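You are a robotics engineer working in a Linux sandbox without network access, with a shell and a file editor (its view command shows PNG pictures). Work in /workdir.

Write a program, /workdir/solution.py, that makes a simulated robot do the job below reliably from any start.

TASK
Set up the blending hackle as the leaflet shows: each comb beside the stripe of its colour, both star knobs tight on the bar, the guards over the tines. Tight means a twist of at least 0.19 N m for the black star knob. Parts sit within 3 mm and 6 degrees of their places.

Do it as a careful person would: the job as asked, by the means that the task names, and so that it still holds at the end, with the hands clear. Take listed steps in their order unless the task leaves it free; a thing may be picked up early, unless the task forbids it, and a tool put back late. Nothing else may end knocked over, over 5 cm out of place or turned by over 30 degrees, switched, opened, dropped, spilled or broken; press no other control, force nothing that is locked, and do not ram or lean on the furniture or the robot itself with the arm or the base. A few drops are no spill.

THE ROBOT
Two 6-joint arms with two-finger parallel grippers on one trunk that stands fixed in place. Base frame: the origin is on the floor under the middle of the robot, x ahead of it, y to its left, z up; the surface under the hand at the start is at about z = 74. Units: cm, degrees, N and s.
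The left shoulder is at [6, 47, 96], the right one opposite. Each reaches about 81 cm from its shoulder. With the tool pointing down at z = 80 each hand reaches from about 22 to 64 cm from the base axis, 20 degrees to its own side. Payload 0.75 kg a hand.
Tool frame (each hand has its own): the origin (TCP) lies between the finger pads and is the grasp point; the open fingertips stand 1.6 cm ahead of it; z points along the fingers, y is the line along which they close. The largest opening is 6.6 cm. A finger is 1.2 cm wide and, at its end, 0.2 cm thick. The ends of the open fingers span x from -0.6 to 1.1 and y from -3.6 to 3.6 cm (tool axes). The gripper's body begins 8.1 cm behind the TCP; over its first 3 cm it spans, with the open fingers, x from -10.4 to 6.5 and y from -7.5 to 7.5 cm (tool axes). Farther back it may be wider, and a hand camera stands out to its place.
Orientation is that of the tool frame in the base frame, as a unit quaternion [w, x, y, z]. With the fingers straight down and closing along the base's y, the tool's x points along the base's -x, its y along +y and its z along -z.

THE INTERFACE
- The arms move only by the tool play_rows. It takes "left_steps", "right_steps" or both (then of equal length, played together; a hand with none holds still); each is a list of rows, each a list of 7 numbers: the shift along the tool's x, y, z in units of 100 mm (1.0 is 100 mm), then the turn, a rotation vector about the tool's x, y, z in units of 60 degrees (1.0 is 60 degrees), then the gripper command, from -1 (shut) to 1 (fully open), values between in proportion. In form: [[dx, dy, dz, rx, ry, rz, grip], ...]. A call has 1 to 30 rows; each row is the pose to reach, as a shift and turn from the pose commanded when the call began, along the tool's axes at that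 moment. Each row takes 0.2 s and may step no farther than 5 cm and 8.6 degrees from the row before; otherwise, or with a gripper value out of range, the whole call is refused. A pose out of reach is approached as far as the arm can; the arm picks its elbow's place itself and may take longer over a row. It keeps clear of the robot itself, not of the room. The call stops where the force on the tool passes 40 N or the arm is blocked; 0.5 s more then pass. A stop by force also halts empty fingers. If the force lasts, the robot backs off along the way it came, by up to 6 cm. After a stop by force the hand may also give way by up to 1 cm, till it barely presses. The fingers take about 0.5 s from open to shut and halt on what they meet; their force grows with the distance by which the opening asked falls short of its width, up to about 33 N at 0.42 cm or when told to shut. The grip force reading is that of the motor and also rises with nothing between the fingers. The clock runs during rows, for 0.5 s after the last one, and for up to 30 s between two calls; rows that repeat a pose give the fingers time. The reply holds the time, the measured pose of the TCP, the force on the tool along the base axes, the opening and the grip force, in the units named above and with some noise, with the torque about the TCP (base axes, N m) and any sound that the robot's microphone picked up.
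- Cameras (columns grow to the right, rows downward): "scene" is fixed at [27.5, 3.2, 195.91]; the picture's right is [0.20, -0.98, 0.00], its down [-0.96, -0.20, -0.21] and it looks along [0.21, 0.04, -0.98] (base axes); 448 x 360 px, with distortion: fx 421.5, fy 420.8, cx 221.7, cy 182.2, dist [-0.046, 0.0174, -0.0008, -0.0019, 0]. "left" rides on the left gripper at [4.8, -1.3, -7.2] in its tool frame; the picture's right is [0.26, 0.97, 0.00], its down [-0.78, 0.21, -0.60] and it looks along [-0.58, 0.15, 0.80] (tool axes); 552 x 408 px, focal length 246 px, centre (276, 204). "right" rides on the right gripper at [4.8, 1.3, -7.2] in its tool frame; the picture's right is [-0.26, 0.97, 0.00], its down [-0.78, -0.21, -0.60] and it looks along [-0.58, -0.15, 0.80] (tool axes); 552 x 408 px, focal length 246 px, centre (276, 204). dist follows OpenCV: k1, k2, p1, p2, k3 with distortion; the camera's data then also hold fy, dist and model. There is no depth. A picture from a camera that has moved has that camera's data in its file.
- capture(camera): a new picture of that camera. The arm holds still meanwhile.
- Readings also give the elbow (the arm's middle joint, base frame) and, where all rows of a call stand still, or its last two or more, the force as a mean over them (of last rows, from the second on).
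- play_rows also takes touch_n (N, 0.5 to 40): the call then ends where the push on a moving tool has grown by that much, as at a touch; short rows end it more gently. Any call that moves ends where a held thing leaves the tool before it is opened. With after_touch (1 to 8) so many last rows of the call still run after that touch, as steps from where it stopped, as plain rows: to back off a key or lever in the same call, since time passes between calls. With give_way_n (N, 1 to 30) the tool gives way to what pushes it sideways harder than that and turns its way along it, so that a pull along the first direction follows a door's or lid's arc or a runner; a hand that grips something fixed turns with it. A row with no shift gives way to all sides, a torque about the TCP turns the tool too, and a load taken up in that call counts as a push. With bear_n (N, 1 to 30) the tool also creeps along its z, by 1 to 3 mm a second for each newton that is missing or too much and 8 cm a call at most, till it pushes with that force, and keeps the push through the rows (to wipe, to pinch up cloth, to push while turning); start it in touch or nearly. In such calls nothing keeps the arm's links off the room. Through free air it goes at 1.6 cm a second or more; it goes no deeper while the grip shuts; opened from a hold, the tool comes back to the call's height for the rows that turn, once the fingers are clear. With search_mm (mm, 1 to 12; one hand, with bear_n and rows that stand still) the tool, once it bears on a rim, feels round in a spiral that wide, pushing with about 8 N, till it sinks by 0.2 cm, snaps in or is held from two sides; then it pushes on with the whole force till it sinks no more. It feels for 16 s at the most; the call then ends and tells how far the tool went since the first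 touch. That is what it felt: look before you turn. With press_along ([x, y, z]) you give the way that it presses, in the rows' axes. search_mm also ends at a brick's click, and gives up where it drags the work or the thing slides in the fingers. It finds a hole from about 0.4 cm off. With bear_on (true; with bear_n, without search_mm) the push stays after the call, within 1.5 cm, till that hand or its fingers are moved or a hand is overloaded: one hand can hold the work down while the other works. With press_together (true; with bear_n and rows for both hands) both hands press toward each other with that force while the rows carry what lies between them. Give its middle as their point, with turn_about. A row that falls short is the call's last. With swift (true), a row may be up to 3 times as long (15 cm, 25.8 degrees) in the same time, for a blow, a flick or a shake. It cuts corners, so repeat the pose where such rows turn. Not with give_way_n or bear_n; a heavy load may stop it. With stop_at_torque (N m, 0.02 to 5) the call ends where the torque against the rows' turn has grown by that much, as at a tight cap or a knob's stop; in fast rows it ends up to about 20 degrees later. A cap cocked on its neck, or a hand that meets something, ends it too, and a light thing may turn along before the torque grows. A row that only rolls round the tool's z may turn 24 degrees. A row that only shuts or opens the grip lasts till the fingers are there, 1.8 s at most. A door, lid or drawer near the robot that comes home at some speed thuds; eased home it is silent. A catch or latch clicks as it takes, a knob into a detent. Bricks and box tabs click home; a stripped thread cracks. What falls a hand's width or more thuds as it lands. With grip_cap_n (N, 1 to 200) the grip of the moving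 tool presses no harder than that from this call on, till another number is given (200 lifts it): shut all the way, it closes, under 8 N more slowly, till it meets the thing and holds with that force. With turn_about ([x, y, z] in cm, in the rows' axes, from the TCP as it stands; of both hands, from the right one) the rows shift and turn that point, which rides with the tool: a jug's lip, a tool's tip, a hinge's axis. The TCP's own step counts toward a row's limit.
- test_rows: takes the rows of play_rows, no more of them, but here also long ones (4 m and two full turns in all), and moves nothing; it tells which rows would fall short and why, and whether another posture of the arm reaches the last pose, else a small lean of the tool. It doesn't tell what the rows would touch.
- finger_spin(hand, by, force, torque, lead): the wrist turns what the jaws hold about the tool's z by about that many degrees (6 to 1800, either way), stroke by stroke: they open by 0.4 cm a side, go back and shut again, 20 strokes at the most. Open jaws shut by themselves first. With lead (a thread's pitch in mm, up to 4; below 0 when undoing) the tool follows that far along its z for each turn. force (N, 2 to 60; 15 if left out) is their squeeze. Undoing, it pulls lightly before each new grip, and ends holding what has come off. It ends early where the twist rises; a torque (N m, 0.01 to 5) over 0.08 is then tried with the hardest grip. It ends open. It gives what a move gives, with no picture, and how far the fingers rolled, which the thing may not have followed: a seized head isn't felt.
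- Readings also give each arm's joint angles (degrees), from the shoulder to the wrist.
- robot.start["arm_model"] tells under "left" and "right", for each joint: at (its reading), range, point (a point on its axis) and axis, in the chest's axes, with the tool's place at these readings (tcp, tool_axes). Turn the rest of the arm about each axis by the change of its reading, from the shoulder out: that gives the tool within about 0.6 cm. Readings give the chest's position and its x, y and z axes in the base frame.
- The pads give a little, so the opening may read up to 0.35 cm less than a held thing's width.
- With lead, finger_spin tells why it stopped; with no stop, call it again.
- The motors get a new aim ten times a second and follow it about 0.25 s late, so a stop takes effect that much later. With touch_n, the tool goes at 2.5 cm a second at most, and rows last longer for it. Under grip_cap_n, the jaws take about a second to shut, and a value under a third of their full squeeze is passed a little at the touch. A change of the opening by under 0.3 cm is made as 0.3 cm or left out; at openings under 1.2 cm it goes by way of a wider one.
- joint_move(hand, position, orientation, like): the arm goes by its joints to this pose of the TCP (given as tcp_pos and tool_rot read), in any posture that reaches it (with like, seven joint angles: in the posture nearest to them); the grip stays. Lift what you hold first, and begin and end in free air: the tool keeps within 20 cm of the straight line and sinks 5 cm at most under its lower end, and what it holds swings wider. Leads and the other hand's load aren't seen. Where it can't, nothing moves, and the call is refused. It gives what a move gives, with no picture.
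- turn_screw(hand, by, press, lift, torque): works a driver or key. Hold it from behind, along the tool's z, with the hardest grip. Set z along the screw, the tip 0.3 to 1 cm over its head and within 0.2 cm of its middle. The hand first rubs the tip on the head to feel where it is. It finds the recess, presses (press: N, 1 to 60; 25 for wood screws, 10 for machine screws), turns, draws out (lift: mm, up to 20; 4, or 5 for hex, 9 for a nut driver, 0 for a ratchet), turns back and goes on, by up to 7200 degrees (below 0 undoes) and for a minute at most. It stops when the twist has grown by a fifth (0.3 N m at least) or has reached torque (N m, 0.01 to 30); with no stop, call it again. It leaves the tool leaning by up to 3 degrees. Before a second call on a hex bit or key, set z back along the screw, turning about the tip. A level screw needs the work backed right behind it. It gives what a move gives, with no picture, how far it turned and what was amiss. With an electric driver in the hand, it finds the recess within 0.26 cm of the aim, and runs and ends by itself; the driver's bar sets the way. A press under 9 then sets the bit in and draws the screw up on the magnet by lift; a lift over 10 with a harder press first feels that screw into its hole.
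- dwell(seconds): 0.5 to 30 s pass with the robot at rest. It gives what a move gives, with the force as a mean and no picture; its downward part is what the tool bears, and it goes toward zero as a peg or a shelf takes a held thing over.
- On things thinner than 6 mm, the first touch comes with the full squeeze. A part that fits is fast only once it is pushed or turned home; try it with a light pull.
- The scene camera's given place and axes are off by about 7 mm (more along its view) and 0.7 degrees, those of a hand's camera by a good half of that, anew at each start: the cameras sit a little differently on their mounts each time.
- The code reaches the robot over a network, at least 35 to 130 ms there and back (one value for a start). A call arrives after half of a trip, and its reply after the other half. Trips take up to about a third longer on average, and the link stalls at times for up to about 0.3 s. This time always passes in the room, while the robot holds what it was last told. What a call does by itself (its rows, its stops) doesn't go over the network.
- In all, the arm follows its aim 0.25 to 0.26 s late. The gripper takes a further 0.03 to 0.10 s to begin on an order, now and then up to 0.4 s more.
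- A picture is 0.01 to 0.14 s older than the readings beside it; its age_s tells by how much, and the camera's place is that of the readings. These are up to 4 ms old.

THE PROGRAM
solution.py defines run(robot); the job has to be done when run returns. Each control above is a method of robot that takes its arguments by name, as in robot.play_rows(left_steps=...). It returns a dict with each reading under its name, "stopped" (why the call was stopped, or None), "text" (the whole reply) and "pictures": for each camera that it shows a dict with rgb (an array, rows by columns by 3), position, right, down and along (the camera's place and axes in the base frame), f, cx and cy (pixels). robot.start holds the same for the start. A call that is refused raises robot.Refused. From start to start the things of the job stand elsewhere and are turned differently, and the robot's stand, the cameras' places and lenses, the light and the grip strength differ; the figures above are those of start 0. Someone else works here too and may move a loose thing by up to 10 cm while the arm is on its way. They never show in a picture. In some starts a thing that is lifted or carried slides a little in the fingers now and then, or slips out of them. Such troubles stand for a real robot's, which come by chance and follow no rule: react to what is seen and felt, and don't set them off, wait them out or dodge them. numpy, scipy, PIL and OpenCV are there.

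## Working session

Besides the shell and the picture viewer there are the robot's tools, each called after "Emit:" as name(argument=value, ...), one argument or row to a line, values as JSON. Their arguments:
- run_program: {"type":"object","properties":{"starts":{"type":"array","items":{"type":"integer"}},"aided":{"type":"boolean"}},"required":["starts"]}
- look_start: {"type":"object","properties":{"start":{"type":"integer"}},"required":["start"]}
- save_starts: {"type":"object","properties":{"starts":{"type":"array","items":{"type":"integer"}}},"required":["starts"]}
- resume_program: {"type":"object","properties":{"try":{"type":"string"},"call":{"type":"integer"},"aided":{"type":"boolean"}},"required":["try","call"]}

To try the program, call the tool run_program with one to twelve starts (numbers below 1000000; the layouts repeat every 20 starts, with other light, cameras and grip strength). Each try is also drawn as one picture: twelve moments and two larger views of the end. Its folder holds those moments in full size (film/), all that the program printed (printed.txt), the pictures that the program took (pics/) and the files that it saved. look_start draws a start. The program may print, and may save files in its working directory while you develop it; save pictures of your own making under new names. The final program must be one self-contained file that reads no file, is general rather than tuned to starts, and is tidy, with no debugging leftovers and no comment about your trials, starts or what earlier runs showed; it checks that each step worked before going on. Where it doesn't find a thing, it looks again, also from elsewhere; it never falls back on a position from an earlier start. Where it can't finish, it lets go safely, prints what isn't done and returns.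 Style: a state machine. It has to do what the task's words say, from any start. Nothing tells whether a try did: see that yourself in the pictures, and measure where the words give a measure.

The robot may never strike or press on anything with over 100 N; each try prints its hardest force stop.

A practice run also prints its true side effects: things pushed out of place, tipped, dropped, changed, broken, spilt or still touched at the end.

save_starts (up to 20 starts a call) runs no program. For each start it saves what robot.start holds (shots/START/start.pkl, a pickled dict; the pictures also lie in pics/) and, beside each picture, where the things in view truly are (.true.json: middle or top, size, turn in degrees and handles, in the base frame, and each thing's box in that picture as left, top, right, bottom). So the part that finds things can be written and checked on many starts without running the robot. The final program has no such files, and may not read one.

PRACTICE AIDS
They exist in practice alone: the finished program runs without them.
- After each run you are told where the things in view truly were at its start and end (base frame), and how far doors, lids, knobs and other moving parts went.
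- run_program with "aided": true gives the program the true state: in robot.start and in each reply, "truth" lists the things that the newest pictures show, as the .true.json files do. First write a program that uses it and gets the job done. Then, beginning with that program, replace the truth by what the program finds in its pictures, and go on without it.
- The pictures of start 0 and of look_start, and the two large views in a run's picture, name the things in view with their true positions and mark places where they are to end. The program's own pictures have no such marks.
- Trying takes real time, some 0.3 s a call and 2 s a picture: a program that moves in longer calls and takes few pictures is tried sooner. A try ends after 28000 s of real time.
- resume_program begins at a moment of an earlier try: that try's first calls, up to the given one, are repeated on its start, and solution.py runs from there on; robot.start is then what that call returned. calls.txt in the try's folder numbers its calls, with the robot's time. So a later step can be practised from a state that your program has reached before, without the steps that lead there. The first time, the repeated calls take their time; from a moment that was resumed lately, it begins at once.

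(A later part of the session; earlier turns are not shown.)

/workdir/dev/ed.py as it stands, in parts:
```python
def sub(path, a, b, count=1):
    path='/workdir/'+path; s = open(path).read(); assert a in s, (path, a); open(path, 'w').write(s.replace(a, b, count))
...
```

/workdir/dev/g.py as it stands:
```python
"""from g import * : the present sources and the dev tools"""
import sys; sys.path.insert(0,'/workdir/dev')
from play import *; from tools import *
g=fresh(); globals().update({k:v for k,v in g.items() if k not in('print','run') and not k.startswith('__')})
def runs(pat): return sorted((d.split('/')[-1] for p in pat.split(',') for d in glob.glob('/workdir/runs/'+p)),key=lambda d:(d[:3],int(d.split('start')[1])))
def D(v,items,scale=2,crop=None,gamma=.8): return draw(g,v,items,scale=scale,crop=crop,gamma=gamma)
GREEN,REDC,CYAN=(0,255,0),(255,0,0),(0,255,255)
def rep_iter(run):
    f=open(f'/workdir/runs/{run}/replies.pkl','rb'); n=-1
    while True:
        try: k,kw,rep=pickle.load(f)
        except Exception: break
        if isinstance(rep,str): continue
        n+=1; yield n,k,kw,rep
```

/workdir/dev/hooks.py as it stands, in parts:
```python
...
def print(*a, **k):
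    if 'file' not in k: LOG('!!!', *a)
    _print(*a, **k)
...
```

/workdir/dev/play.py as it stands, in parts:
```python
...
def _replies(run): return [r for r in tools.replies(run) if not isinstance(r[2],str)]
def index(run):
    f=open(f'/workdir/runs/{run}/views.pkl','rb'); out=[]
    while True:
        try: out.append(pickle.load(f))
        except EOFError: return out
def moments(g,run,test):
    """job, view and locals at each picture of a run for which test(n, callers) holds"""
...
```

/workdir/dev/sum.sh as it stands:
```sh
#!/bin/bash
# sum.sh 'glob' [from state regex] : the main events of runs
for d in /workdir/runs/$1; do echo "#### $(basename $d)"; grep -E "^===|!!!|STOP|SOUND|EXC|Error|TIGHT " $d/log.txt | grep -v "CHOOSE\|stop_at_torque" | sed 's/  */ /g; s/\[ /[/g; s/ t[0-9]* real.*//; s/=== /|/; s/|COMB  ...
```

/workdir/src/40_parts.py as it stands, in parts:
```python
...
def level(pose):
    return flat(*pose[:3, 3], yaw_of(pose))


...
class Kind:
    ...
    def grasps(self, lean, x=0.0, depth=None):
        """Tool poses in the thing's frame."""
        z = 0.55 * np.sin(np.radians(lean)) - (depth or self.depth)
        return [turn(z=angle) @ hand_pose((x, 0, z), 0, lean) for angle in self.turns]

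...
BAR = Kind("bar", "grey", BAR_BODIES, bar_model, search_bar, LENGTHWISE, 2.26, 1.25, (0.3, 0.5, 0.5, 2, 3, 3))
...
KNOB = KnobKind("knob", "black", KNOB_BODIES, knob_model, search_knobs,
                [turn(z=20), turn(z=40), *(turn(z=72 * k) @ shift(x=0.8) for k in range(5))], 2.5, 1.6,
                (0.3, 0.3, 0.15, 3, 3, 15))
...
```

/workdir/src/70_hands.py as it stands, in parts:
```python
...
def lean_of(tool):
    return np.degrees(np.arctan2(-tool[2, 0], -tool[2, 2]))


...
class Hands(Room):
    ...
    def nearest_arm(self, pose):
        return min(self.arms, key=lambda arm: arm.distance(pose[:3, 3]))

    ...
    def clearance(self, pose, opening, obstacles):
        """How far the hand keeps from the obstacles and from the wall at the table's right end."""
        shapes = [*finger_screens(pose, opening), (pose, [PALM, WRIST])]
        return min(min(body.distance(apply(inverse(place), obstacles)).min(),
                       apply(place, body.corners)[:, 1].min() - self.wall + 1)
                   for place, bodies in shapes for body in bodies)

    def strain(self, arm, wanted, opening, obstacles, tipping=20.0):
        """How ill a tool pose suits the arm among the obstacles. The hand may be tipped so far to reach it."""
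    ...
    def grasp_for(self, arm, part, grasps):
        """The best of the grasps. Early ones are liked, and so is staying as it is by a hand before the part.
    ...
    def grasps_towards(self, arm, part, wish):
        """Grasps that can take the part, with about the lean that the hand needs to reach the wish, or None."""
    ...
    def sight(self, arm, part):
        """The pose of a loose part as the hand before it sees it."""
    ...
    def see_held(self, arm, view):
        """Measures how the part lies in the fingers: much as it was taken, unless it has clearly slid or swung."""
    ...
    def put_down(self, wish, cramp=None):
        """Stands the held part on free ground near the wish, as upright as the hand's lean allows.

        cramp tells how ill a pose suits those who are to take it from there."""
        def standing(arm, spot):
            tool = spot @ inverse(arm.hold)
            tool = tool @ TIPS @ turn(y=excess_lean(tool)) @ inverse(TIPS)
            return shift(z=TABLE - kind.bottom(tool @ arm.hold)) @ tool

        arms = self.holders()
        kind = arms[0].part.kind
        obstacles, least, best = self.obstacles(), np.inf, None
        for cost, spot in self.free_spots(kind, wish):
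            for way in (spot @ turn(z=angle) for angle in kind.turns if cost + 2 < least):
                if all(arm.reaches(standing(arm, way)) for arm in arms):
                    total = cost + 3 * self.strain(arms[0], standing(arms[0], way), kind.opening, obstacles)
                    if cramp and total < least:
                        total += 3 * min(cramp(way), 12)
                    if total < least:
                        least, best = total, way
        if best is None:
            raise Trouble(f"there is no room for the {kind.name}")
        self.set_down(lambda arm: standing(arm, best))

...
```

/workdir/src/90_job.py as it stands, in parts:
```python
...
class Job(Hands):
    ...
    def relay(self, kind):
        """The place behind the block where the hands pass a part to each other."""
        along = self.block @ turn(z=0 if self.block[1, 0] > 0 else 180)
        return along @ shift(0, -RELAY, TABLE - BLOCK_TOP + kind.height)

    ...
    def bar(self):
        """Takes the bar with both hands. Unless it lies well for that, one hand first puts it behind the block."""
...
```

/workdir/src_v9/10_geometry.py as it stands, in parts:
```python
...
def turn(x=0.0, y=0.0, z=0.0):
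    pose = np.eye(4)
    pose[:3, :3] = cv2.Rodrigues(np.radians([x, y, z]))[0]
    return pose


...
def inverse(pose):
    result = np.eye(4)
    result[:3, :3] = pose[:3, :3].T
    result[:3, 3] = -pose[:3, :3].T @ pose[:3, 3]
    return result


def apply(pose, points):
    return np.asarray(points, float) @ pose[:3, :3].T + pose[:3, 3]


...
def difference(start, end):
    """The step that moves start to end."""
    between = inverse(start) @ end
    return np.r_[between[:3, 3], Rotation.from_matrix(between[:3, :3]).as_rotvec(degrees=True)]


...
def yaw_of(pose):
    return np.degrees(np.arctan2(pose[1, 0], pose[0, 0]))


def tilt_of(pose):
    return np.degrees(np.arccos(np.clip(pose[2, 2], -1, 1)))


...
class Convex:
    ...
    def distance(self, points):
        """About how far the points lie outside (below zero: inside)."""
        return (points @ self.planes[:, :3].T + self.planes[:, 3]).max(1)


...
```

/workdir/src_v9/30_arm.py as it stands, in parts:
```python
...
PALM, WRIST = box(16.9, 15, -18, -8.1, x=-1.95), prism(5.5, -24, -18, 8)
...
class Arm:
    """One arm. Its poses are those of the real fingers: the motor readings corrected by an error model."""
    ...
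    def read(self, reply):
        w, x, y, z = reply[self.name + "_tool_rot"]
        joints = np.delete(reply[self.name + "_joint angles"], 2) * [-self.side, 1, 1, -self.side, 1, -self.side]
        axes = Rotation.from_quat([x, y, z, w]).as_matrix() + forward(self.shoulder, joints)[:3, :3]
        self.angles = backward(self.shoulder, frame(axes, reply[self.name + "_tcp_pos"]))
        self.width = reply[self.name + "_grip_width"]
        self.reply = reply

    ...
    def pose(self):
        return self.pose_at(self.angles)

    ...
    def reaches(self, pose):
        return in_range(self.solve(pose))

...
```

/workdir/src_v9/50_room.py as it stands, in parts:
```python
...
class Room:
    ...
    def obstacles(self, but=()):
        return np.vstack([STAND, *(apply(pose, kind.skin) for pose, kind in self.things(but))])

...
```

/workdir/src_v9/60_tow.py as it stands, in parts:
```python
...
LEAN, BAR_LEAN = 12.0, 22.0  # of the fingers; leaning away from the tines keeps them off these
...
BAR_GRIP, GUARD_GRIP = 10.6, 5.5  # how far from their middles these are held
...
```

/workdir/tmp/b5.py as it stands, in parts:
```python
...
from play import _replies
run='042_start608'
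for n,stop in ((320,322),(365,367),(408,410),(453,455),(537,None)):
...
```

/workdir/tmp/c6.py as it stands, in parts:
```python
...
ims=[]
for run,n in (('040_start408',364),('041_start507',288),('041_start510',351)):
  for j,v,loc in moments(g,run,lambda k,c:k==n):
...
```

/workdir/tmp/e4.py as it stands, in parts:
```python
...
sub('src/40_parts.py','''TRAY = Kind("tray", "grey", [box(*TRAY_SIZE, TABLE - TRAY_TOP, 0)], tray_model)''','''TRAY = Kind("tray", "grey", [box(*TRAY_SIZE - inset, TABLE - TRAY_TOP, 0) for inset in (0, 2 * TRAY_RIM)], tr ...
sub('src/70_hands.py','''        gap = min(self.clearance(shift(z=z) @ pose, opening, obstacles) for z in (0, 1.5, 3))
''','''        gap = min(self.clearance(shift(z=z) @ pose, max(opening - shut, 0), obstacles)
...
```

```bash
cd /workdir && cat > tmp/b6.py <<'EOF'
import sys; sys.path.insert(0,'/workdir/dev')
from g import *
import re
from play import _replies
out=[]
for run in runs(sys.argv[1]):
    log=open(f'/workdir/runs/{run}/log.txt').read()
    grips=[(int(m[1]),m[2]) for m in re.finditer(r'#(\d+) grip (\w) ',log)]
    I=index(run); ns=np.array([i[0] for i in I])
    want={}
    for n,h in grips:
        k=ns[ns<=n]
        if len(k): want.setdefault(int(k.max()),[]).append((n,h))
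    for j,v,loc in moments(g,run,lambda k,c:k in want and 'tighten' not in c):
        ob=j.obstacles([loc['part']] if loc['part'] else [])
        for n,h in want[v.n][-2:]:
            a=j.left if h=='l' else j.right; a.read(_replies(run)[n][2])
            d=np.minimum(*(b.distance(apply(inverse(a.pose),ob)) for b in (PALM,WRIST)))
            if d.min()<0.5: out.append(1); print(run,n,h,v.chain[:3],'%.1f'%d.min(),ob[d.argmin()],apply(inverse(a.pose),ob[d.argmin()]),a.reply[a.name+'_contact_force'])
print(len(out))
EOF
timeout 570 python tmp/b6.py '041*,042*' | tail -40
```

```text
041_start502 76 l ['pull', 'tow', 'step'] 0.0 [49.88 18.45 83.61] [  6.01   7.54 -10.1 ] [4.2, -3.0, -4.0]
041_start507 470 l ['set_down', 'recover', 'step'] 0.2 [38.6   5.86 85.6 ] [-3.43 -7.72 -8.2 ] [7.1, -1.3, 11.0]
041_start507 511 r ['sight', 'take', 'bar'] 0.4 [ 41.99 -11.02  85.6 ] [-7.09  7.86 -7.84] [6.2, 2.1, 0.0]
041_start510 365 l ['sight', 'take', 'bar'] -0.4 [41.39  7.51 85.61] [-0.16 -7.06 -9.53] [0.8, -0.2, 18.6]
041_start510 469 l ['sight', 'take', 'bar'] 0.1 [41.37  7.31 83.63] [ 0.54 -7.58 -8.51] [-5.6, 5.7, 6.9]
041_start510 560 l ['sight', 'take', 'pass_on'] 0.2 [41.06  6.67 85.61] [ 6.55 -6.83 -7.92] [-4.6, 4.5, 2.6]
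041_start510 562 l ['sight', 'take', 'pass_on'] -0.5 [41.47  5.46 85.61] [  5.76  -7.03 -12.35] [-8.1, 6.8, 1.5]
041_start514 355 l ['sight', 'take', 'pass_on'] -0.6 [33.51 -4.18 85.61] [-6.9  -6.36 -8.66] [-4.1, 8.6, 5.0]
8
```

```bash
cd /workdir && cat > tmp/e5.py <<'EOF'
import sys; sys.path.insert(0,'/workdir/dev')
from ed import *
sub('src/70_hands.py','''                if all(arm.reaches(standing(arm, way)) for arm in arms):
                    total = cost + 3 * self.strain(arms[0], standing(arms[0], way), kind.opening, obstacles)
''','''                tools = [standing(arm, way) for arm in arms]
                if all(map(Arm.reaches, arms, tools)) and self.clearance(tools[0], kind.opening, obstacles) > 0.1:
                    total = cost + 3 * self.strain(arms[0], tools[0], kind.opening, obstacles)
''')
EOF
python tmp/e5.py; cat > tmp/c8.py <<'EOF'
import sys; sys.path.insert(0,'/workdir/dev')
from g import *
import time
for run,n in (('042_start608',320),('042_start608',365),('042_start608',408),('040_start408',364)):
  for j,v,loc in moments(g,run,lambda k,c:k==n):
    a=v.arm; bar=a.part; j.see_held(a,v)
    obstacles=j.obstacles([bar]); choices = {j.right: BAR.grasps(BAR_LEAN, -BAR_GRIP)[:1], j.left: BAR.grasps(BAR_LEAN, -BAR_GRIP)[1:]}
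    left=lambda pose: pose @ turn(z=0 if pose[1, 0] > 0 else 180)
    cramp=lambda pose: sum(j.strain(arm, left(pose) @ grasp, BAR.opening, obstacles, 1) for arm, (grasp,) in choices.items())
    for it in range(3):
        got=[]; j.set_down=lambda goal: got.append(goal(a)); t=time.time()
        j.put_down(j.relay(BAR),cramp); p=level(got[0]@a.hold); d=difference(j.relay(BAR),left(p))
        print(run[-3:],n,it,'%s at %s lean %.0f cramp %.1f gap %.1f (%.1fs)'%(d[[0,1,5]],p[:2,3],lean_of(got[0]),cramp(p),j.clearance(got[0],3.66,obstacles),time.time()-t))
        if cramp(p)<6+2*it: break
        bar.pose=p; a.part=None; a=j.nearest_arm(p); G=j.grasps_towards(a,bar,j.relay(BAR))
        if G is None: print('no grasp'); break
        a.hold=inverse(j.grasp_for(a,bar,G)); a.part=bar
EOF
python tmp/c8.py
```

```text
608 320 0 [-18.95  17.52  -0.  ] at [ 36.04 -22.45] lean 19 cramp inf gap 0.8 (0.3s)
608 320 1 [0. 0. 0.] at [51.04 -1.45] lean 36 cramp 2.1 gap 0.9 (0.1s)
608 365 0 [-18.96  17.51  -0.  ] at [ 36.03 -22.46] lean 21 cramp inf gap 0.8 (0.3s)
608 365 1 [ 0.  0. -0.] at [51.03 -1.46] lean 36 cramp 2.1 gap 0.9 (0.1s)
608 408 0 [-18.96  17.5   -0.  ] at [ 36.03 -22.44] lean 20 cramp inf gap 0.9 (0.3s)
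608 408 1 [ 0.  0. -0.] at [51.03 -1.44] lean 36 cramp 2.1 gap 0.9 (0.1s)
408 364 0 [-15.87  18.06  -0.  ] at [ 35.09 -18.7 ] lean 21 cramp inf gap 0.8 (0.6s)
408 364 1 [0. 0. 0.] at [52.09 -1.7 ] lean 36 cramp 2.1 gap 0.9 (0.1s)
```

```bash
cd /workdir && dev/sum.sh '042_start612'; n=$(grep -n "not tight yet" runs/042_start612/log.txt | cut -d: -f1); sed -n "$((n-26)),$((n+40))p" runs/042_start612/log.txt | sed 's/  */ /g' | grep -v see_block | cut -c1-170
```

```text
#### 042_start612
|STAGE #16 |STAGE #31 t45 t59 t76 t95 c95 c113 c133 c152 c172 c196 c215 c233 |BAR #253 |BAR #266 |KNOB #291 |TIGHTEN #311  tighten #461l share 0.97 n 107 TIGHT height 0.16 !!! tighten: the knob is not tight yet |TIGHTEN #466  tighten #489l share 0.96 n 104 TIGHT height 0.12 |KNOB #495 |TIGHTEN #514  tighten #680r share 0.71 n 74 TIGHT height 0.07 |GUARD #686 |ADJUST #710 |GUARD #723 |INSPECT #747 |FINISH #767 !!! The hackle is set up. 
 #445 grip l 0.0 -> 2.52 21.8
 #447 t789 l rows 31 tip [38.64 11.03 79.98] miss [-0.04 -0.05 -0.08] lean 12 w 2.48 F [-7.9, 6.3, 1.1] push [-2.72 3.29 3.18] twist 0.03
 #448 grip l 3.4 -> 3.4 0.1
 #449 t794 l rows 14 tip [38.72 11.04 79.99] miss [ 0.04 -0.04 -0.08] lean 12 w 3.4 F [7.1, -6.7, -4.3] 
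 fit_seated #450l KNOB 0.96 107 z 0.21
 #451 grip l 0.0 -> 2.55 21.5
 #453 t806 l rows 31 tip [38.6 11.05 79.96] miss [-0.09 -0.03 -0.09] lean 12 w 2.55 F [-7.6, 6.4, -0.6] push [-3.41 4.15 5.7 ] twist 0.03
 #454 grip l 3.4 -> 3.43 0.1
 #455 t810 l rows 13 tip [38.75 11.08 80.11] miss [ 0.06 -0. 0.06] lean 12 w 3.43 F [6.6, -5.7, -4.3] 
 fit_seated #456l KNOB 0.98 107 z 0.19
 #457 grip l 0.0 -> 2.52 22.2
#458 STOP play_rows {'stop_at_torque': 0.3} clock: 822.2
 #458 t822 l rows 31 tip [38.76 11.19 80.05] miss [0.06 0.09 0.01] lean 12 w 2.48 F [5.5, -3.9, 4.1] push [ 0. -0. -0.] twist 0.12
 #459 grip l 3.4 -> 3.4 0.0
 #460 t826 l rows 12 tip [38.7 11.24 79.79] miss [ 0. 0.14 -0.25] lean 12 w 3.4 F [6.3, -7.0, -4.7] 
 fit_seated #461l KNOB 0.97 107 z 0.19
 #462 grip l 0.0 -> 2.52 22.5
#463 STOP play_rows {'stop_at_torque': 0.3} clock: 835.1
 #463 t835 l rows 32 tip [39.86 12.45 79.91] miss [ 1.16 1.34 -0.12] lean 12 w 0.0 F [-5.8, 4.8, -0.2] push [ 0. -0. -0.] twist 0.00
 #464 grip l 0.0 -> 0.0 17.3
 #465 t838 l rows 5 tip [39.84 12.55 82.42] miss [-0.04 0.11 -0.5 ] lean 12 w 0.0 F [1.3, -0.1, -5.5] 
 #466 grip l 3.9 -> 3.91 0.1
 tighten #461l share 0.97 n 107 TIGHT height 0.16
!!! tighten: the knob is not tight yet
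=== CHOOSE #466 t839 real 1091
 askew 
=== TIGHTEN #466 t839 real 1091
 #467 t842 l rows 11 tip [38.82 11.03 83.37] miss [ 0.06 -0.04 0.37] lean 12 w 3.91 F [2.2, -0.9, 3.7] 
 #469 t844 l rows 6 tip [38.56 10.99 80.22] miss [ 0.01 -0.12 0.18] lean 12 w 3.91 F [0.6, -1.1, 4.0] 
 #470 grip l 3.4 -> 3.4 0.0
 #471 t847 l rows 9 tip [38.52 11.13 80. ] miss [-0.03 0.01 -0.04] lean 12 w 3.4 F [6.3, -6.5, -4.2] 
 fit_seated #472l KNOB 0.97 106 z 0.20
 #473 grip l 0.0 -> 2.52 22.6
 #475 t861 l rows 31 tip [38.68 11.25 79.93] miss [ 0.07 0.08 -0.12] lean 12 w 2.52 F [-6.3, 4.7, -0.3] push [-3.1 3.06 4.09] twist 0.12
 #476 grip l 3.4 -> 3.4 0.1
 #477 t865 l rows 13 tip [38.55 11.18 79.91] miss [-0.06 0.02 -0.14] lean 12 w 3.4 F [6.5, -4.6, -5.2] 
 fit_seated #478l KNOB 0.97 107 z 0.19
 #479 grip l 0.0 -> 2.52 22.3
 #481 t879 l rows 31 tip [39.05 11.57 79.88] miss [ 0.51 0.42 -0.15] lean 12 w 2.45 F [-5.9, 7.4, -0.2] push [-4.57 2.62 3.82] twist 0.22
 #482 grip l 3.4 -> 3.43 0.2
 #483 t883 l rows 13 tip [38.62 11.16 80.01] miss [ 0.08 0.01 -0.02] lean 12 w 3.43 F [6.1, -5.8, -2.9] 
 fit_seated #484l KNOB 0.94 105 z 0.20
 #485 grip l 0.0 -> 2.52 22.4
#486 STOP play_rows {'stop_at_torque': 0.3} clock: 893.7
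 #486 t894 l rows 31 tip [38.73 11.43 79.98] miss [ 0.23 0.29 -0.07] lean 12 w 2.48 F [-4.0, 2.7, -0.6] push [ 0. -0. -0.] twist 0.05
 #487 grip l 3.4 -> 3.37 0.1
 #488 t898 l rows 11 tip [38.46 11.19 79.76] miss [-0.04 0.04 -0.28] lean 12 w 3.37 F [3.8, -5.2, -4.7] 
 fit_seated #489l KNOB 0.96 104 z 0.15
 #490 grip l 0.0 -> 2.52 22.0
#491 STOP play_rows {'stop_at_torque': 0.3} clock: 908.6
 #491 t909 l rows 31 tip [38.74 11.5 79.76] miss [ 0.19 0.36 -0.23] lean 12 w 2.48 F [-0.4, 0.7, 0.2] push [-0. 0. -0.] twist 0.11
 #492 grip l 3.4 -> 3.37 0.0
 #493 t912 l rows 7 tip [38.49 11.24 79.75] miss [-0.05 0.09 -0.24] lean 12 w 3.37 F [6.4, -5.1, -4.5] 
 #494 t913 l rows 5 tip [38.37 11.3 82.47] miss [-0.12 0.07 -0.28] lean 12 w 3.37 F [0.9, -0.8, -6.3] 
 #495 grip l 3.9 -> 3.88 0.0
 tighten #489l share 0.96 n 104 TIGHT height 0.12
=== CHOOSE #495 t914 real 1203
 askew 
=== KNOB #495 t914 real 1203
```

```bash
cd /workdir && awk 'length>120{print FILENAME": "FNR}' src/*.py; cat > tmp/c9.py <<'EOF'
import sys; sys.path.insert(0,'/workdir/dev')
from g import *
for run,N in (('042_start613',(583,585,613,641,781)),('041_start510',(42,))):
  for j,v,loc in moments(g,run,lambda k,c:k in N):
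    p=loc['part']; a=v.arm
    p.pose=j.sight(type('A',(),{'view':lambda s:v})(),p)
    for it in range(2):
        G=j.grasp_for(a,p,KNOB.grasps(LEAN)); P=p.pose@G
        print(v.n,p.pose[:3,3],'tilt %.0f'%tilt_of(p.pose),'closing',P[:3,1],'gaps',[round(j.clearance(P,o,j.obstacles([p])),2) for o in (3.9,2.5)],'tray yaw %.0f'%yaw_of(j.trays[-1]))
        j.failures.append(P)
EOF
python tmp/c9.py
```

```text
583 [ 43.41 -50.47  76.  ] tilt 46 closing [ 0.95  0.31 -0.  ] gaps [np.float64(0.65), np.float64(0.7)] tray yaw 5
583 [ 43.41 -50.47  76.  ] tilt 46 closing [ 0.95  0.31 -0.  ] gaps [np.float64(0.65), np.float64(0.7)] tray yaw 5
585 [ 43.44 -49.56  76.14] tilt 47 closing [ 1.  0. -0.] gaps [np.float64(0.67), np.float64(0.72)] tray yaw 5
585 [ 43.44 -49.56  76.14] tilt 47 closing [ 1.  0. -0.] gaps [np.float64(0.67), np.float64(0.72)] tray yaw 5
613 [ 42.89 -49.76  75.84] tilt 0 closing [ 0.07  1.   -0.  ] gaps [np.float64(0.09), np.float64(-0.11)] tray yaw 5
613 [ 42.89 -49.76  75.84] tilt 0 closing [-1.    0.07 -0.  ] gaps [np.float64(0.29), np.float64(0.39)] tray yaw 5
641 [ 42.68 -49.61  75.99] tilt 2 closing [-0.01  1.    0.03] gaps [np.float64(0.25), np.float64(-0.14)] tray yaw 5
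641 [ 42.68 -49.61  75.99] tilt 2 closing [-1.   -0.01  0.02] gaps [np.float64(0.32), np.float64(0.37)] tray yaw 5
781 [ 43.31 -49.01  75.82] tilt 1 closing [-0.    1.    0.01] gaps [np.float64(0.16), np.float64(-0.08)] tray yaw 4
781 [ 43.31 -49.01  75.82] tilt 1 closing [-1.   -0.    0.01] gaps [np.float64(0.41), np.float64(0.46)] tray yaw 4
42 [ 47.64 -46.85  75.62] tilt 46 closing [-0.86 -0.52 -0.  ] gaps [np.float64(-0.08), np.float64(-0.04)] tray yaw -5
42 [ 47.64 -46.85  75.62] tilt 46 closing [-0.86 -0.52 -0.  ] gaps [np.float64(-0.08), np.float64(-0.04)] tray yaw -5
```

```bash
cd /workdir && ls && wc -l src/* && cat build.sh && ls runs | tail -20
```

```text
__pycache__
build.sh
dev
pics
runs
shots
solution.py
src
src_v1
src_v2
src_v3
src_v4
src_v5
src_v6
src_v6b
src_v7
src_v8
src_v9
start0
tmp
   131 src/10_geometry.py
   295 src/20_vision.py
   415 src/30_arm.py
   447 src/40_parts.py
   199 src/50_room.py
    92 src/60_tow.py
   440 src/70_hands.py
   464 src/90_job.py
  2483 total
#!/bin/bash
# build.sh final | dev [python lines put before the hooks]
cd /workdir
case "$1" in
 final) cat src/[0-9]*.py > solution.py;;
 dev) { cat src/[0-9]*.py; echo; echo "$2"; cat dev/hooks.py; } > solution.py;;
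esac
python -m py_compile solution.py
041_start504
041_start505
041_start506
041_start507
041_start510
041_start514
041_start517
041_start518
042_start507
042_start510
042_start517
042_start608
042_start609
042_start611
042_start612
042_start613
042_start615
042_start616
042_start618
042_start619
```

```bash
cd /workdir && cat src/70_hands.py
```

```text
# ------------------------------------------------------------------ handling the parts

RETREAT = 4.5  # a hand looks at a part from this far before its grasp
TRIALS = np.r_[np.zeros((3, 2)), ring(0.1, 0, 4)[:, :2], ring(0.18, 0, 4, 45)[:, :2]]  # offsets from a seat, in turn
# How a part may have slid in the fingers: the share of its edges under which that is tried, its drops, its swings.
SLIDES = [(0.93, (0, 0.4, 0.8, 1.3), (0,)), (0.93, (0, 0.4, 0.8, 1.3), (6, -6, 14, -14)), (0.75, (-0.5, -1), (0,))]


def lean_of(tool):
    return np.degrees(np.arctan2(-tool[2, 0], -tool[2, 2]))


def excess_lean(tool):
    return lean_of(tool) - np.clip(lean_of(tool), *LEANS)


class Hands(Room):
    """Moves the hands among the things; takes parts, carries them, fits them and sets them down."""

    def __init__(self, robot):
        super().__init__(robot)
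        self.failures = []  # the tool poses in which the fingers did not get a part

    def holders(self):
        return [arm for arm in self.arms if arm.part]

    def nearest_arm(self, pose):
        return min(self.arms, key=lambda arm: arm.distance(pose[:3, 3]))

    @staticmethod
    def lowest(arm, pose):
        """The height of the lowest point of the hand at this pose, with what it holds."""
        shapes = [*finger_screens(pose, arm.opening), (pose, [PALM])]
        if arm.part:
            shapes.append((pose @ arm.hold, arm.part.kind.bodies))
        return min(apply(place, body.corners)[:, 2].min() for place, bodies in shapes for body in bodies)

    def raised(self, arm, pose):
        for _ in range(2):
            pose = arm.nearest(shift(z=max(0, SAFE - self.lowest(arm, pose))) @ pose)
        return pose

    def travel(self, goals):
        """Leads the hands to their goals, high over all things. Two hands with one part go straight."""
        paths = {}
        for arm, goal in goals.items():
            ends = [arm.solve(self.raised(arm, pose)) for pose in (arm.pose, goal)]
            way = np.linspace(*ends, 2 if len(self.holders()) == 2 else 8)
            paths[arm] = arm.route([*(self.raised(arm, arm.pose_at(angles)) for angles in way), goal],
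                                   2.5 if arm.part else 3.5)
        drive(paths)

    @staticmethod
    def rise(arms, height):
        drive({arm: arm.route([arm.nearest(shift(z=height) @ arm.pose)], 1.2) for arm in arms})

    def park(self, *arms):
        away = [arm for arm in arms if apart(arm.pose, lookout(arm, 0)) > 2]
        if away:
            self.travel({arm: lookout(arm, 0) for arm in away})

    def other(self, arm):
        return self.right if arm is self.left else self.left

    def make_way(self, arm):
        self.park(self.other(arm))

    def clearance(self, pose, opening, obstacles):
        """How far the hand keeps from the obstacles and from the wall at the table's right end."""
        shapes = [*finger_screens(pose, opening), (pose, [PALM, WRIST])]
        return min(min(body.distance(apply(inverse(place), obstacles)).min(),
                       apply(place, body.corners)[:, 1].min() - self.wall + 1)
                   for place, bodies in shapes for body in bodies)

    def strain(self, arm, wanted, opening, obstacles, tipping=20.0):
        """How ill a tool pose suits the arm among the obstacles. The hand may be tipped so far to reach it."""
        pose = arm.nearest(wanted)
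        angles, tipped = arm.solve(pose), np.linalg.norm(difference(wanted, pose)[3:])
        pitch, spin = angles[4:]
        if not in_range(angles) or tipped > tipping or abs(spin) > 150:
            return np.inf
        gap = min(self.clearance(shift(z=z) @ pose, max(opening - shut, 0), obstacles)
                  for z, shut in ((0, 1.4), (0, 0), (1.5, 0), (3, 0)))
        strain = (tipped / 8 + abs(spin) / 90 + abs(spin - arm.angles[5]) / 300 + max(22 - pitch, 0) / 8
                  + 6 * max(0.7 - gap, 0))
        return strain if strain < 12 else np.inf

    def easiest(self, arm, poses, opening, but=(), tipping=20.0, burdens=0.0):
        """The number of the tool pose that suits best, or None."""
        obstacles = self.obstacles(but)
        costs = np.add([self.strain(arm, pose, opening, obstacles, tipping) for pose in poses], burdens)
        return int(costs.argmin()) if np.isfinite(costs).any() else None

    def grasp_for(self, arm, part, grasps):
        """The best of the grasps. Early ones are liked, and so is staying as it is by a hand before the part.

        Those like one that failed are not. Of a toppled part's own grasps those are best that let it be stood up."""
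        burdens = 0.4 * (np.arange(len(grasps)) // len(part.kind.turns))
        if part.kind.falls and toppled(part.pose):
            grasps = part.kind.righting_grasps(part.pose)
            burdens = np.array([(lean_of(grasp) ** 2 + lean_of(part.pose @ grasp) ** 2) / 2000
                                + abs(excess_lean(grasp)) / 8 for grasp in grasps])
        poses = [part.pose @ grasp for grasp in grasps]
        for failure in self.failures:
            burdens = burdens + [3 * (apart(pose, failure) < 2 and abs(pose[:3, 1] @ failure[:3, 1]) > 0.85)
                                 for pose in poses]
        if np.linalg.norm(arm.tips - part.pose[:3, 3]) < 2 * RETREAT:
            burdens = burdens + np.array([np.linalg.norm(difference(arm.pose, pose)[3:]) / 25 for pose in poses])
        best = self.easiest(arm, poses, part.kind.opening, [part], burdens=burdens)
        return None if best is None else grasps[best]

    def grasps_towards(self, arm, part, wish):
        """Grasps that can take the part, with about the lean that the hand needs to reach the wish, or None."""
        kind, leans = part.kind, range(8, 41, 4)
        needed = next((lean for lean in leans if any(arm.reaches(wish @ grasp) for grasp in kind.grasps(lean))), 40)
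        for lean in sorted(leans, key=lambda lean: abs(lean - needed - 3)):
            if self.grasp_for(arm, part, kind.grasps(lean)) is not None:
                return kind.grasps(lean)
        return None

    def sight(self, arm, part):
        """The pose of a loose part as the hand before it sees it."""
        view, kind = arm.view(), part.kind
        screens = self.screens([part])
        fit = kind.fit(view, part.pose, WIDEST, screens)
        if fit.share < 0.7:
            view.hide(screens)
            guesses = kind.search([view], part.pose[:2, 3] - 11, part.pose[:2, 3] + 11)[:3]
            fit = max([fit, *(kind.fit(view, guess, WIDE) for guess in guesses)], key=Fit.worth)
        fit = kind.reconsider(view, fit, part.pose, screens)
        if fit.share < kind.sure_near or fit.count < 15:
            raise Trouble(f"the {kind.name} is not where it was")
        if fit.kind is not kind:
            part.kind, part.pose = fit.kind, fit.pose
            raise Rethink(f"the {kind.name} lies otherwise than it seemed")
        turned = difference(part.pose, fit.pose)[5]
        return fit.pose @ turn(z=wrap(turned, kind.symmetry) - turned)

    def take(self, part, choices):
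        """Takes a loose part; choices tells for each hand that is to hold it the grasps to choose from."""
        kind, seen = part.kind, None
        for _ in range(4):
            grasps = {arm: self.grasp_for(arm, part, options) for arm, options in choices.items()}
            if any(grasp is None for grasp in grasps.values()):
                raise (Rethink if seen else Trouble)(f"the fingers can't get at the {kind.name}")
            hovers = {arm: arm.nearest(part.pose @ grasp @ shift(z=-RETREAT)) for arm, grasp in grasps.items()}
            if seen and all(within(arm.pose, hover, 2, 25) for arm, hover in hovers.items()):
                break
            for arm in choices:
                arm.opening = max(kind.opening, 4.0)
            self.travel(hovers)
            seen = {arm: self.sight(arm, part) for arm in choices}
            before, part.pose = part.pose, next(iter(seen.values()))
            if abs(tilt_of(before) - tilt_of(part.pose)) > 16:
                raise Rethink(f"the {kind.name} lies otherwise than it seemed")
            if any(abs(difference(part.pose, pose)[1]) > 1 for pose in seen.values()):
                raise Trouble(f"the hands disagree on where the {kind.name} is")
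        else:
            raise Trouble(f"the {kind.name} does not stay in one place")
        grip(choices, kind.opening)
        goals = {arm: shift(z=max(0, TABLE - 0.1 - self.lowest(arm, seen[arm] @ grasp))) @ seen[arm] @ grasp
                 for arm, grasp in grasps.items()}
        across = next(iter(goals.values()))[:3, 1]
        upward = np.cross(across, np.cross([0, 0, 1], across))
        self.move_over(goals, [shift(*3 * upward), shift()], 1.2)
        if any(arm.tips[2] > (goal @ TIPS)[2, 3] + 0.2 for arm, goal in goals.items()):
            landed = {arm: arm.pose for arm in choices if arm.reply[arm.name + "_contact_force"][2] > 18}
            self.move_over(goals | landed, [shift()], 0.4, free=not landed)
        grip(choices, 0)
        if not all(kind.fills(arm.width) for arm in choices):
            self.failures += [arm.pose for arm in choices]
            raise Trouble(f"the fingers did not get the {kind.name}")
        self.loose.remove(part)
        for arm in choices:
            arm.part = part
            arm.hold = arm.taken = kind.squared(inverse(arm.pose) @ seen[arm])
        self.rise(choices, 3)
        for arm in choices:
            self.see_held(arm, arm.view())

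    def lookalikes(self, part):
        """The bodies against which a comb shows no edge: the other combs and the stripe of its colour."""
        kind = part.kind
        if kind.colour not in STRIPES:
            return []
        return [(self.block, [STRIPES[kind.colour]])] + [(pose, kind.bodies[:2]) for pose, other in self.things([part])
                                                         if other is kind]

    def see_held(self, arm, view):
        """Measures how the part lies in the fingers: much as it was taken, unless it has clearly slid or swung."""
        kind, held = arm.part.kind, arm.pose @ arm.hold
        screens = [*self.screens([arm.part, BLOCK]), view.veil(self.lookalikes(arm.part))]
        fit = max((fit_pose([view], kind.model, held, kind.play, reaches, screens, arm.pose @ arm.taken)
                   for reaches in (WIDE[-3:], WIDE)), key=Fit.worth)
        for doubt, drops, angles in SLIDES:
            if fit.share < doubt:
                guesses = [shift(z=-drop) @ arm.pose @ TIPS @ turn(y=angle) @ inverse(TIPS) @ arm.hold
                           for drop in drops for angle in angles]
                guesses += [held @ variant for variant in kind.variants[1:3]]
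                sigma = np.multiply(kind.play, [2, 1, 1, 1, 1, 1])
                slid = best_fit([view], kind.model, guesses, sigma, WIDE[1:], screens, 1)
                if slid.worth() > 1.25 * fit.worth() and slid.share > 0.72:
                    fit, arm.taken = slid, inverse(arm.pose) @ slid.pose
        if not kind.fills(arm.width) or fit.share < 0.5 and kind.tint(view, held) < -0.2:
            raise Trouble(f"the {kind.name} is not seen in the fingers")
        if fit.share > 0.5:
            arm.hold = inverse(arm.pose) @ fit.pose

    def let_go(self):
        """Opens the hands that hold a part, lifts them off it and gives the part, which counts as loose."""
        arms = self.holders()
        part = arms[0].part
        part.pose = arms[0].pose @ arms[0].hold
        grip(arms, part.kind.release)
        self.loose.append(part)
        for arm in arms:
            arm.part = None
        self.rise(arms, 3.5)
        return part

    def meeting(self, giver, offsets):
        """The pose of the held part, in the air between the arms, in which both hands are most at ease.

        Its x points to the other arm, whose hand is to have the offsets as its poses in the part's frame."""
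        def ease(pose):
            tools = [(giver, pose @ inverse(giver.hold) @ shift(z=-back)) for back in (0, RETREAT)]
            tools += [(self.other(giver), pose @ offset) for offset in offsets]
            spare = min(np.minimum(angles - JOINT_LOW, JOINT_HIGH - angles).min()
                        for angles in (arm.solve(tool) for arm, tool in tools))
            rear = max(apply(tool, np.r_[PALM.corners, WRIST.corners])[:, 0].max() for _, tool in tools)
            off_block = min(abs(apply(inverse(self.block), pose[:3, 3])[1]), 10)
            return min(spare, 15) + off_block if spare > 3 and rear < self.front + WORK_DEPTH + 5 else -np.inf

        way = np.sign(offsets[0][1, 2])
        choices = itertools.product((0, 4, 8), (0, 6, -6, 12, -12), (0, 25, -25), (45, 32, 58))
        best = max((flat(self.block[0, 3] + x, y, SAFE + 5, swing - 90 * giver.side) @ turn(x=-way * roll)
                    for x, y, swing, roll in choices), key=ease)
        if not np.isfinite(ease(best)):
            raise Trouble("the hands can't meet")
        return best

    def roll_over(self, giver):
        """Has the other hand take a held guard from the side, which is a quarter turn towards upright for it.

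        Gives that hand. Which side of a guard on its side is the top only shows once a hand is before it."""
        taker, part = self.other(giver), giver.part
        ends = turn(z=180 * (apply(inverse(giver.hold), TIPS[:3, 3])[0] > 0))
        giver.hold, giver.taken = giver.hold @ ends, giver.taken @ ends
        form = GUARD if part.kind is SIDEWAYS else SIDEWAYS
        grasp, away = form.grasps(BAR_LEAN, -GUARD_GRIP)[1], shift(z=-2 * RETREAT)
        for angle in (90, -90):
            quarter = part.kind.rolled(angle, form)
            self.make_way(giver)
            self.travel({giver: self.meeting(giver, [quarter @ grasp, quarter @ grasp @ away]) @ inverse(giver.hold)})
            self.see_held(giver, giver.view())
            pose, taker.opening = giver.pose @ giver.hold @ quarter, OPEN
            self.travel({taker: pose @ grasp @ away})
            taker.go(pose @ grasp @ shift(z=-RETREAT), speed=1.5)
            view, screens = taker.view(), [*finger_screens(giver.pose, giver.width), (giver.pose, [PALM])]
            fit = fit_pose([view], form.model, pose, [0.3, 0.5, 0.5, 3, 3, 3], WIDEST, screens)
            if fit.share > 0.6 and not form.slot_shows(view, fit.pose, screens):
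                taker.go(fit.pose @ grasp, speed=1.0)
                grip([taker], 0)
                if form.fills(taker.width):
                    break
                grip([taker], OPEN)
            taker.go(taker.pose @ away, speed=1.5)
        else:
            self.park(taker)
            raise Trouble(f"the {taker.name} hand does not get the {part.kind.name}")
        taker.hold = taker.taken = form.squared(inverse(taker.pose) @ fit.pose)
        giver.part, taker.part, part.kind, part.pose = None, part, form, fit.pose
        grip([giver], OPEN)
        giver.go(giver.nearest(giver.pose @ shift(z=-RETREAT)), speed=1.5)
        self.park(giver)
        self.see_held(taker, taker.view())
        return taker

    def put_down(self, wish, cramp=None):
        """Stands the held part on free ground near the wish, as upright as the hand's lean allows.

        cramp tells how ill a pose suits those who are to take it from there."""
        def standing(arm, spot):
            tool = spot @ inverse(arm.hold)
            tool = tool @ TIPS @ turn(y=excess_lean(tool)) @ inverse(TIPS)
            return shift(z=TABLE - kind.bottom(tool @ arm.hold)) @ tool

        arms = self.holders()
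        kind = arms[0].part.kind
        obstacles, least, best = self.obstacles(), np.inf, None
        for cost, spot in self.free_spots(kind, wish):
            for way in (spot @ turn(z=angle) for angle in kind.turns if cost + 2 < least):
                tools = [standing(arm, way) for arm in arms]
                if all(map(Arm.reaches, arms, tools)) and self.clearance(tools[0], kind.opening, obstacles) > 0.1:
                    total = cost + 3 * self.strain(arms[0], tools[0], kind.opening, obstacles)
                    if cramp and total < least:
                        total += 3 * min(cramp(way), 12)
                    if total < least:
                        least, best = total, way
        if best is None:
            raise Trouble(f"there is no room for the {kind.name}")
        self.set_down(lambda arm: standing(arm, best))

    def set_down(self, goal):
        """Carries the held part to where it rests on the ground; goal gives each hand's pose there."""
        arms = self.holders()
        self.travel({arm: arm.nearest(shift(z=1.5) @ goal(arm)) for arm in arms})
        for arm in arms:
            self.see_held(arm, arm.view())
        drive({arm: arm.route([arm.nearest(shift(z=-0.15) @ goal(arm))], 0.6) for arm in arms}, free=False)
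        self.let_go()

    def see_seat(self, view, seat):
        """The seat as the view has it, or as it is reckoned while known things hide the block."""
        edges = apply(self.block, block_model(apply(inverse(self.block), view.eye))[:, :3])
        block = self.see_block(view) if view.shows(edges, self.screens([BLOCK])).sum() >= 18 else self.block
        if block is None:
            raise Trouble("the block is not where it was")
        return block @ seat

    def aim(self, seat):
        """Looks with each holding hand, and gives the pose that it would have with the part seated.

        A part in two hands pivots in their fingers, so there each hand keeps its lean and minds its own end,
        and what they disagree on lengthwise is shared."""
        goals, arms = {}, self.holders()
        for arm in arms:
            view = arm.view()
            self.see_held(arm, view)
            place = self.see_seat(view, seat)
            goal = place @ inverse(arm.hold if len(arms) == 1 else arm.taken)
            goals[arm] = shift(*apply(place @ inverse(arm.hold), arm.foot) - apply(goal, arm.foot)) @ goal
        misses = {arm: self.miss(arm, goal) @ place[:3, 0] for arm, goal in goals.items()}
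        shared = np.mean(list(misses.values()))
        return {arm: shift(*(misses[arm] - shared) * place[:3, 0]) @ goal for arm, goal in goals.items()}

    @staticmethod
    def miss(arm, goal):
        return apply(arm.pose, arm.foot) - apply(goal, arm.foot)

    def centre(self, goals):
        """Brings the hands right over their goals with the wrists alone, whose joints stick the least.

        Gives the goals straight under the poses that the hands then have."""
        for _ in range(5):
            steps = {arm: (-self.miss(arm, goal) * [1, 1, 0], difference(arm.pose, goal)[5])
                     for arm, goal in goals.items()}
            if all(np.linalg.norm(offset) < 0.045 and abs(spin) < 0.5 for offset, spin in steps.values()):
                break
            drive({arm: arm.route([arm.swung(offset) @ turn(z=spin)])
                   for arm, (offset, spin) in steps.items()})
        return {arm: shift(z=-self.miss(arm, goal)[2]) @ arm.pose for arm, goal in goals.items()}

    def hover(self, seat, height):
        """Brings the held part to this height over its seat, by looking and moving in turn. Gives the hands' goals."""
        for _ in range(5):
            goals = self.aim(seat)
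            misses = np.array([self.miss(*goal) for goal in goals.items()])
            if np.linalg.norm(misses[:, :2], axis=1).max() < 0.12 and np.abs(misses[:, 2] - height).max() < 0.25:
                break
            self.move_over(goals, [shift(z=height)], 0.5)
        return goals

    @staticmethod
    def move_over(goals, offsets, speed, **options):
        drive({arm: arm.route([arm.nearest(offset @ goal) for offset in offsets], speed)
               for arm, goal in goals.items()}, **options)

    def approach(self, seat, rim, berth=0.0):
        """Carries the held part to just over the rim that it has to pass. High up it keeps a berth lengthwise."""
        aside = shift(*berth * (self.block @ seat)[:3, 0])
        self.travel({arm: self.raised(arm, aside @ self.block @ seat @ inverse(arm.hold)) for arm in self.holders()})
        goals = self.aim(seat)
        height = max(min(self.miss(*goal)[2] for goal in goals.items()) - 1, rim + 1)
        self.move_over(goals, [aside @ shift(z=height), aside @ shift(z=(height + rim + 1) / 2), shift(z=rim + 1)], 1.5)

    def lower(self, seat, rim, rest=0.0, snug=True, feel=False):
        """Lowers the held part into its seat, from over the rim that it has to pass, to where it comes to rest.

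        A snug part is centred first and taken past the rim by a step of its own.
        With feel, a hand that is left on the rim again feels round for the way in."""
        def sinks(targets, depth):
            self.move_over(targets, [shift(z=depth)], 0.4, free=False)
            limit = max(min((rim + rest) / 2, rest + 0.45), depth + 0.35)
            for arm, goal in goals.items():
                if feel and attempt > 1 and self.miss(arm, goal)[2] > limit:
                    arm.feel()
                    grip(goals, 0)
            return all(self.miss(arm, goal)[2] < limit for arm, goal in goals.items())

        for attempt, (x, y) in enumerate(TRIALS):
            goals = self.hover(seat @ shift(x, y), rim + 0.3)
            if not snug or sinks(self.centre(goals), max(rim - 0.6, rest - 0.2)):
                if snug and rim - 0.6 < rest - 0.2 or sinks(goals, rest - 0.2):
                    return
            self.move_over(goals, [shift(z=rim + 0.9)], 0.6)
        raise Trouble(f"the {self.holders()[0].part.kind.name} does not go into its place")

    def vantage(self, arm, kind, place, screens, views):
        """A pose, high over all things and unlike those of the views, that shows a seat well from aslant."""
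        foot, scores = apply(place, kind.middle), []
        for pose, merit in kind.vantages(place, arm):
            pose = self.raised(arm, pose)
            if arm.reaches(pose):
                view = arm.outlook(pose)
                points = apply(place, kind.seated_model(apply(inverse(place), view.eye))[:, :3])
                fresh = all(np.linalg.norm(view.eye - other.eye) > 6 for other in views)
                aslant = unit(view.eye - foot)[2] < 0.93
                scores.append((view.shows(points, screens).sum() * fresh * aslant * merit, pose))
        if not scores:
            raise Trouble(f"the {kind.name}'s place can't be looked at")
        return max(scores, key=lambda score: score[0])[1]

    def seated(self, kind, seat, views, arm=None, but=()):
        """The pose on the block of a part that sits in the seat, or None.

        Views are taken as far as those at hand don't do, and added to them. A known part may be hidden."""
        arm, shares, pose = arm or self.nearest_arm(self.block @ seat), [], None
        known = self.sitter(kind, seat)
        screens = self.screens([BLOCK, known, *but])
        for number in range(len(views) + 3):
            if number == len(views):
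                if len(shares) >= 2 and np.mean(shares) < 0.6:
                    break
                self.make_way(arm)
                arm.opening = OPEN
                self.travel({arm: self.vantage(arm, kind, self.block @ seat, screens, views)})
                views.append(arm.view())
                views[-1].block = self.see_seat(views[-1], np.eye(4))
            view = views[number]
            fit = kind.fit_seated(view, view.block @ seat, screens)
            if fit.expected >= 25 and unit(view.eye - apply(fit.pose, kind.middle))[2] < 0.95:
                pose, shares = inverse(view.block) @ fit.pose, [*shares, fit.share]
                if fit.share > 0.75:
                    return pose
        if len(shares) >= 2 and np.mean(shares) > 0.66:
            return pose
        return known.pose if known and np.mean(shares or [1]) > kind.sure_still else None
```

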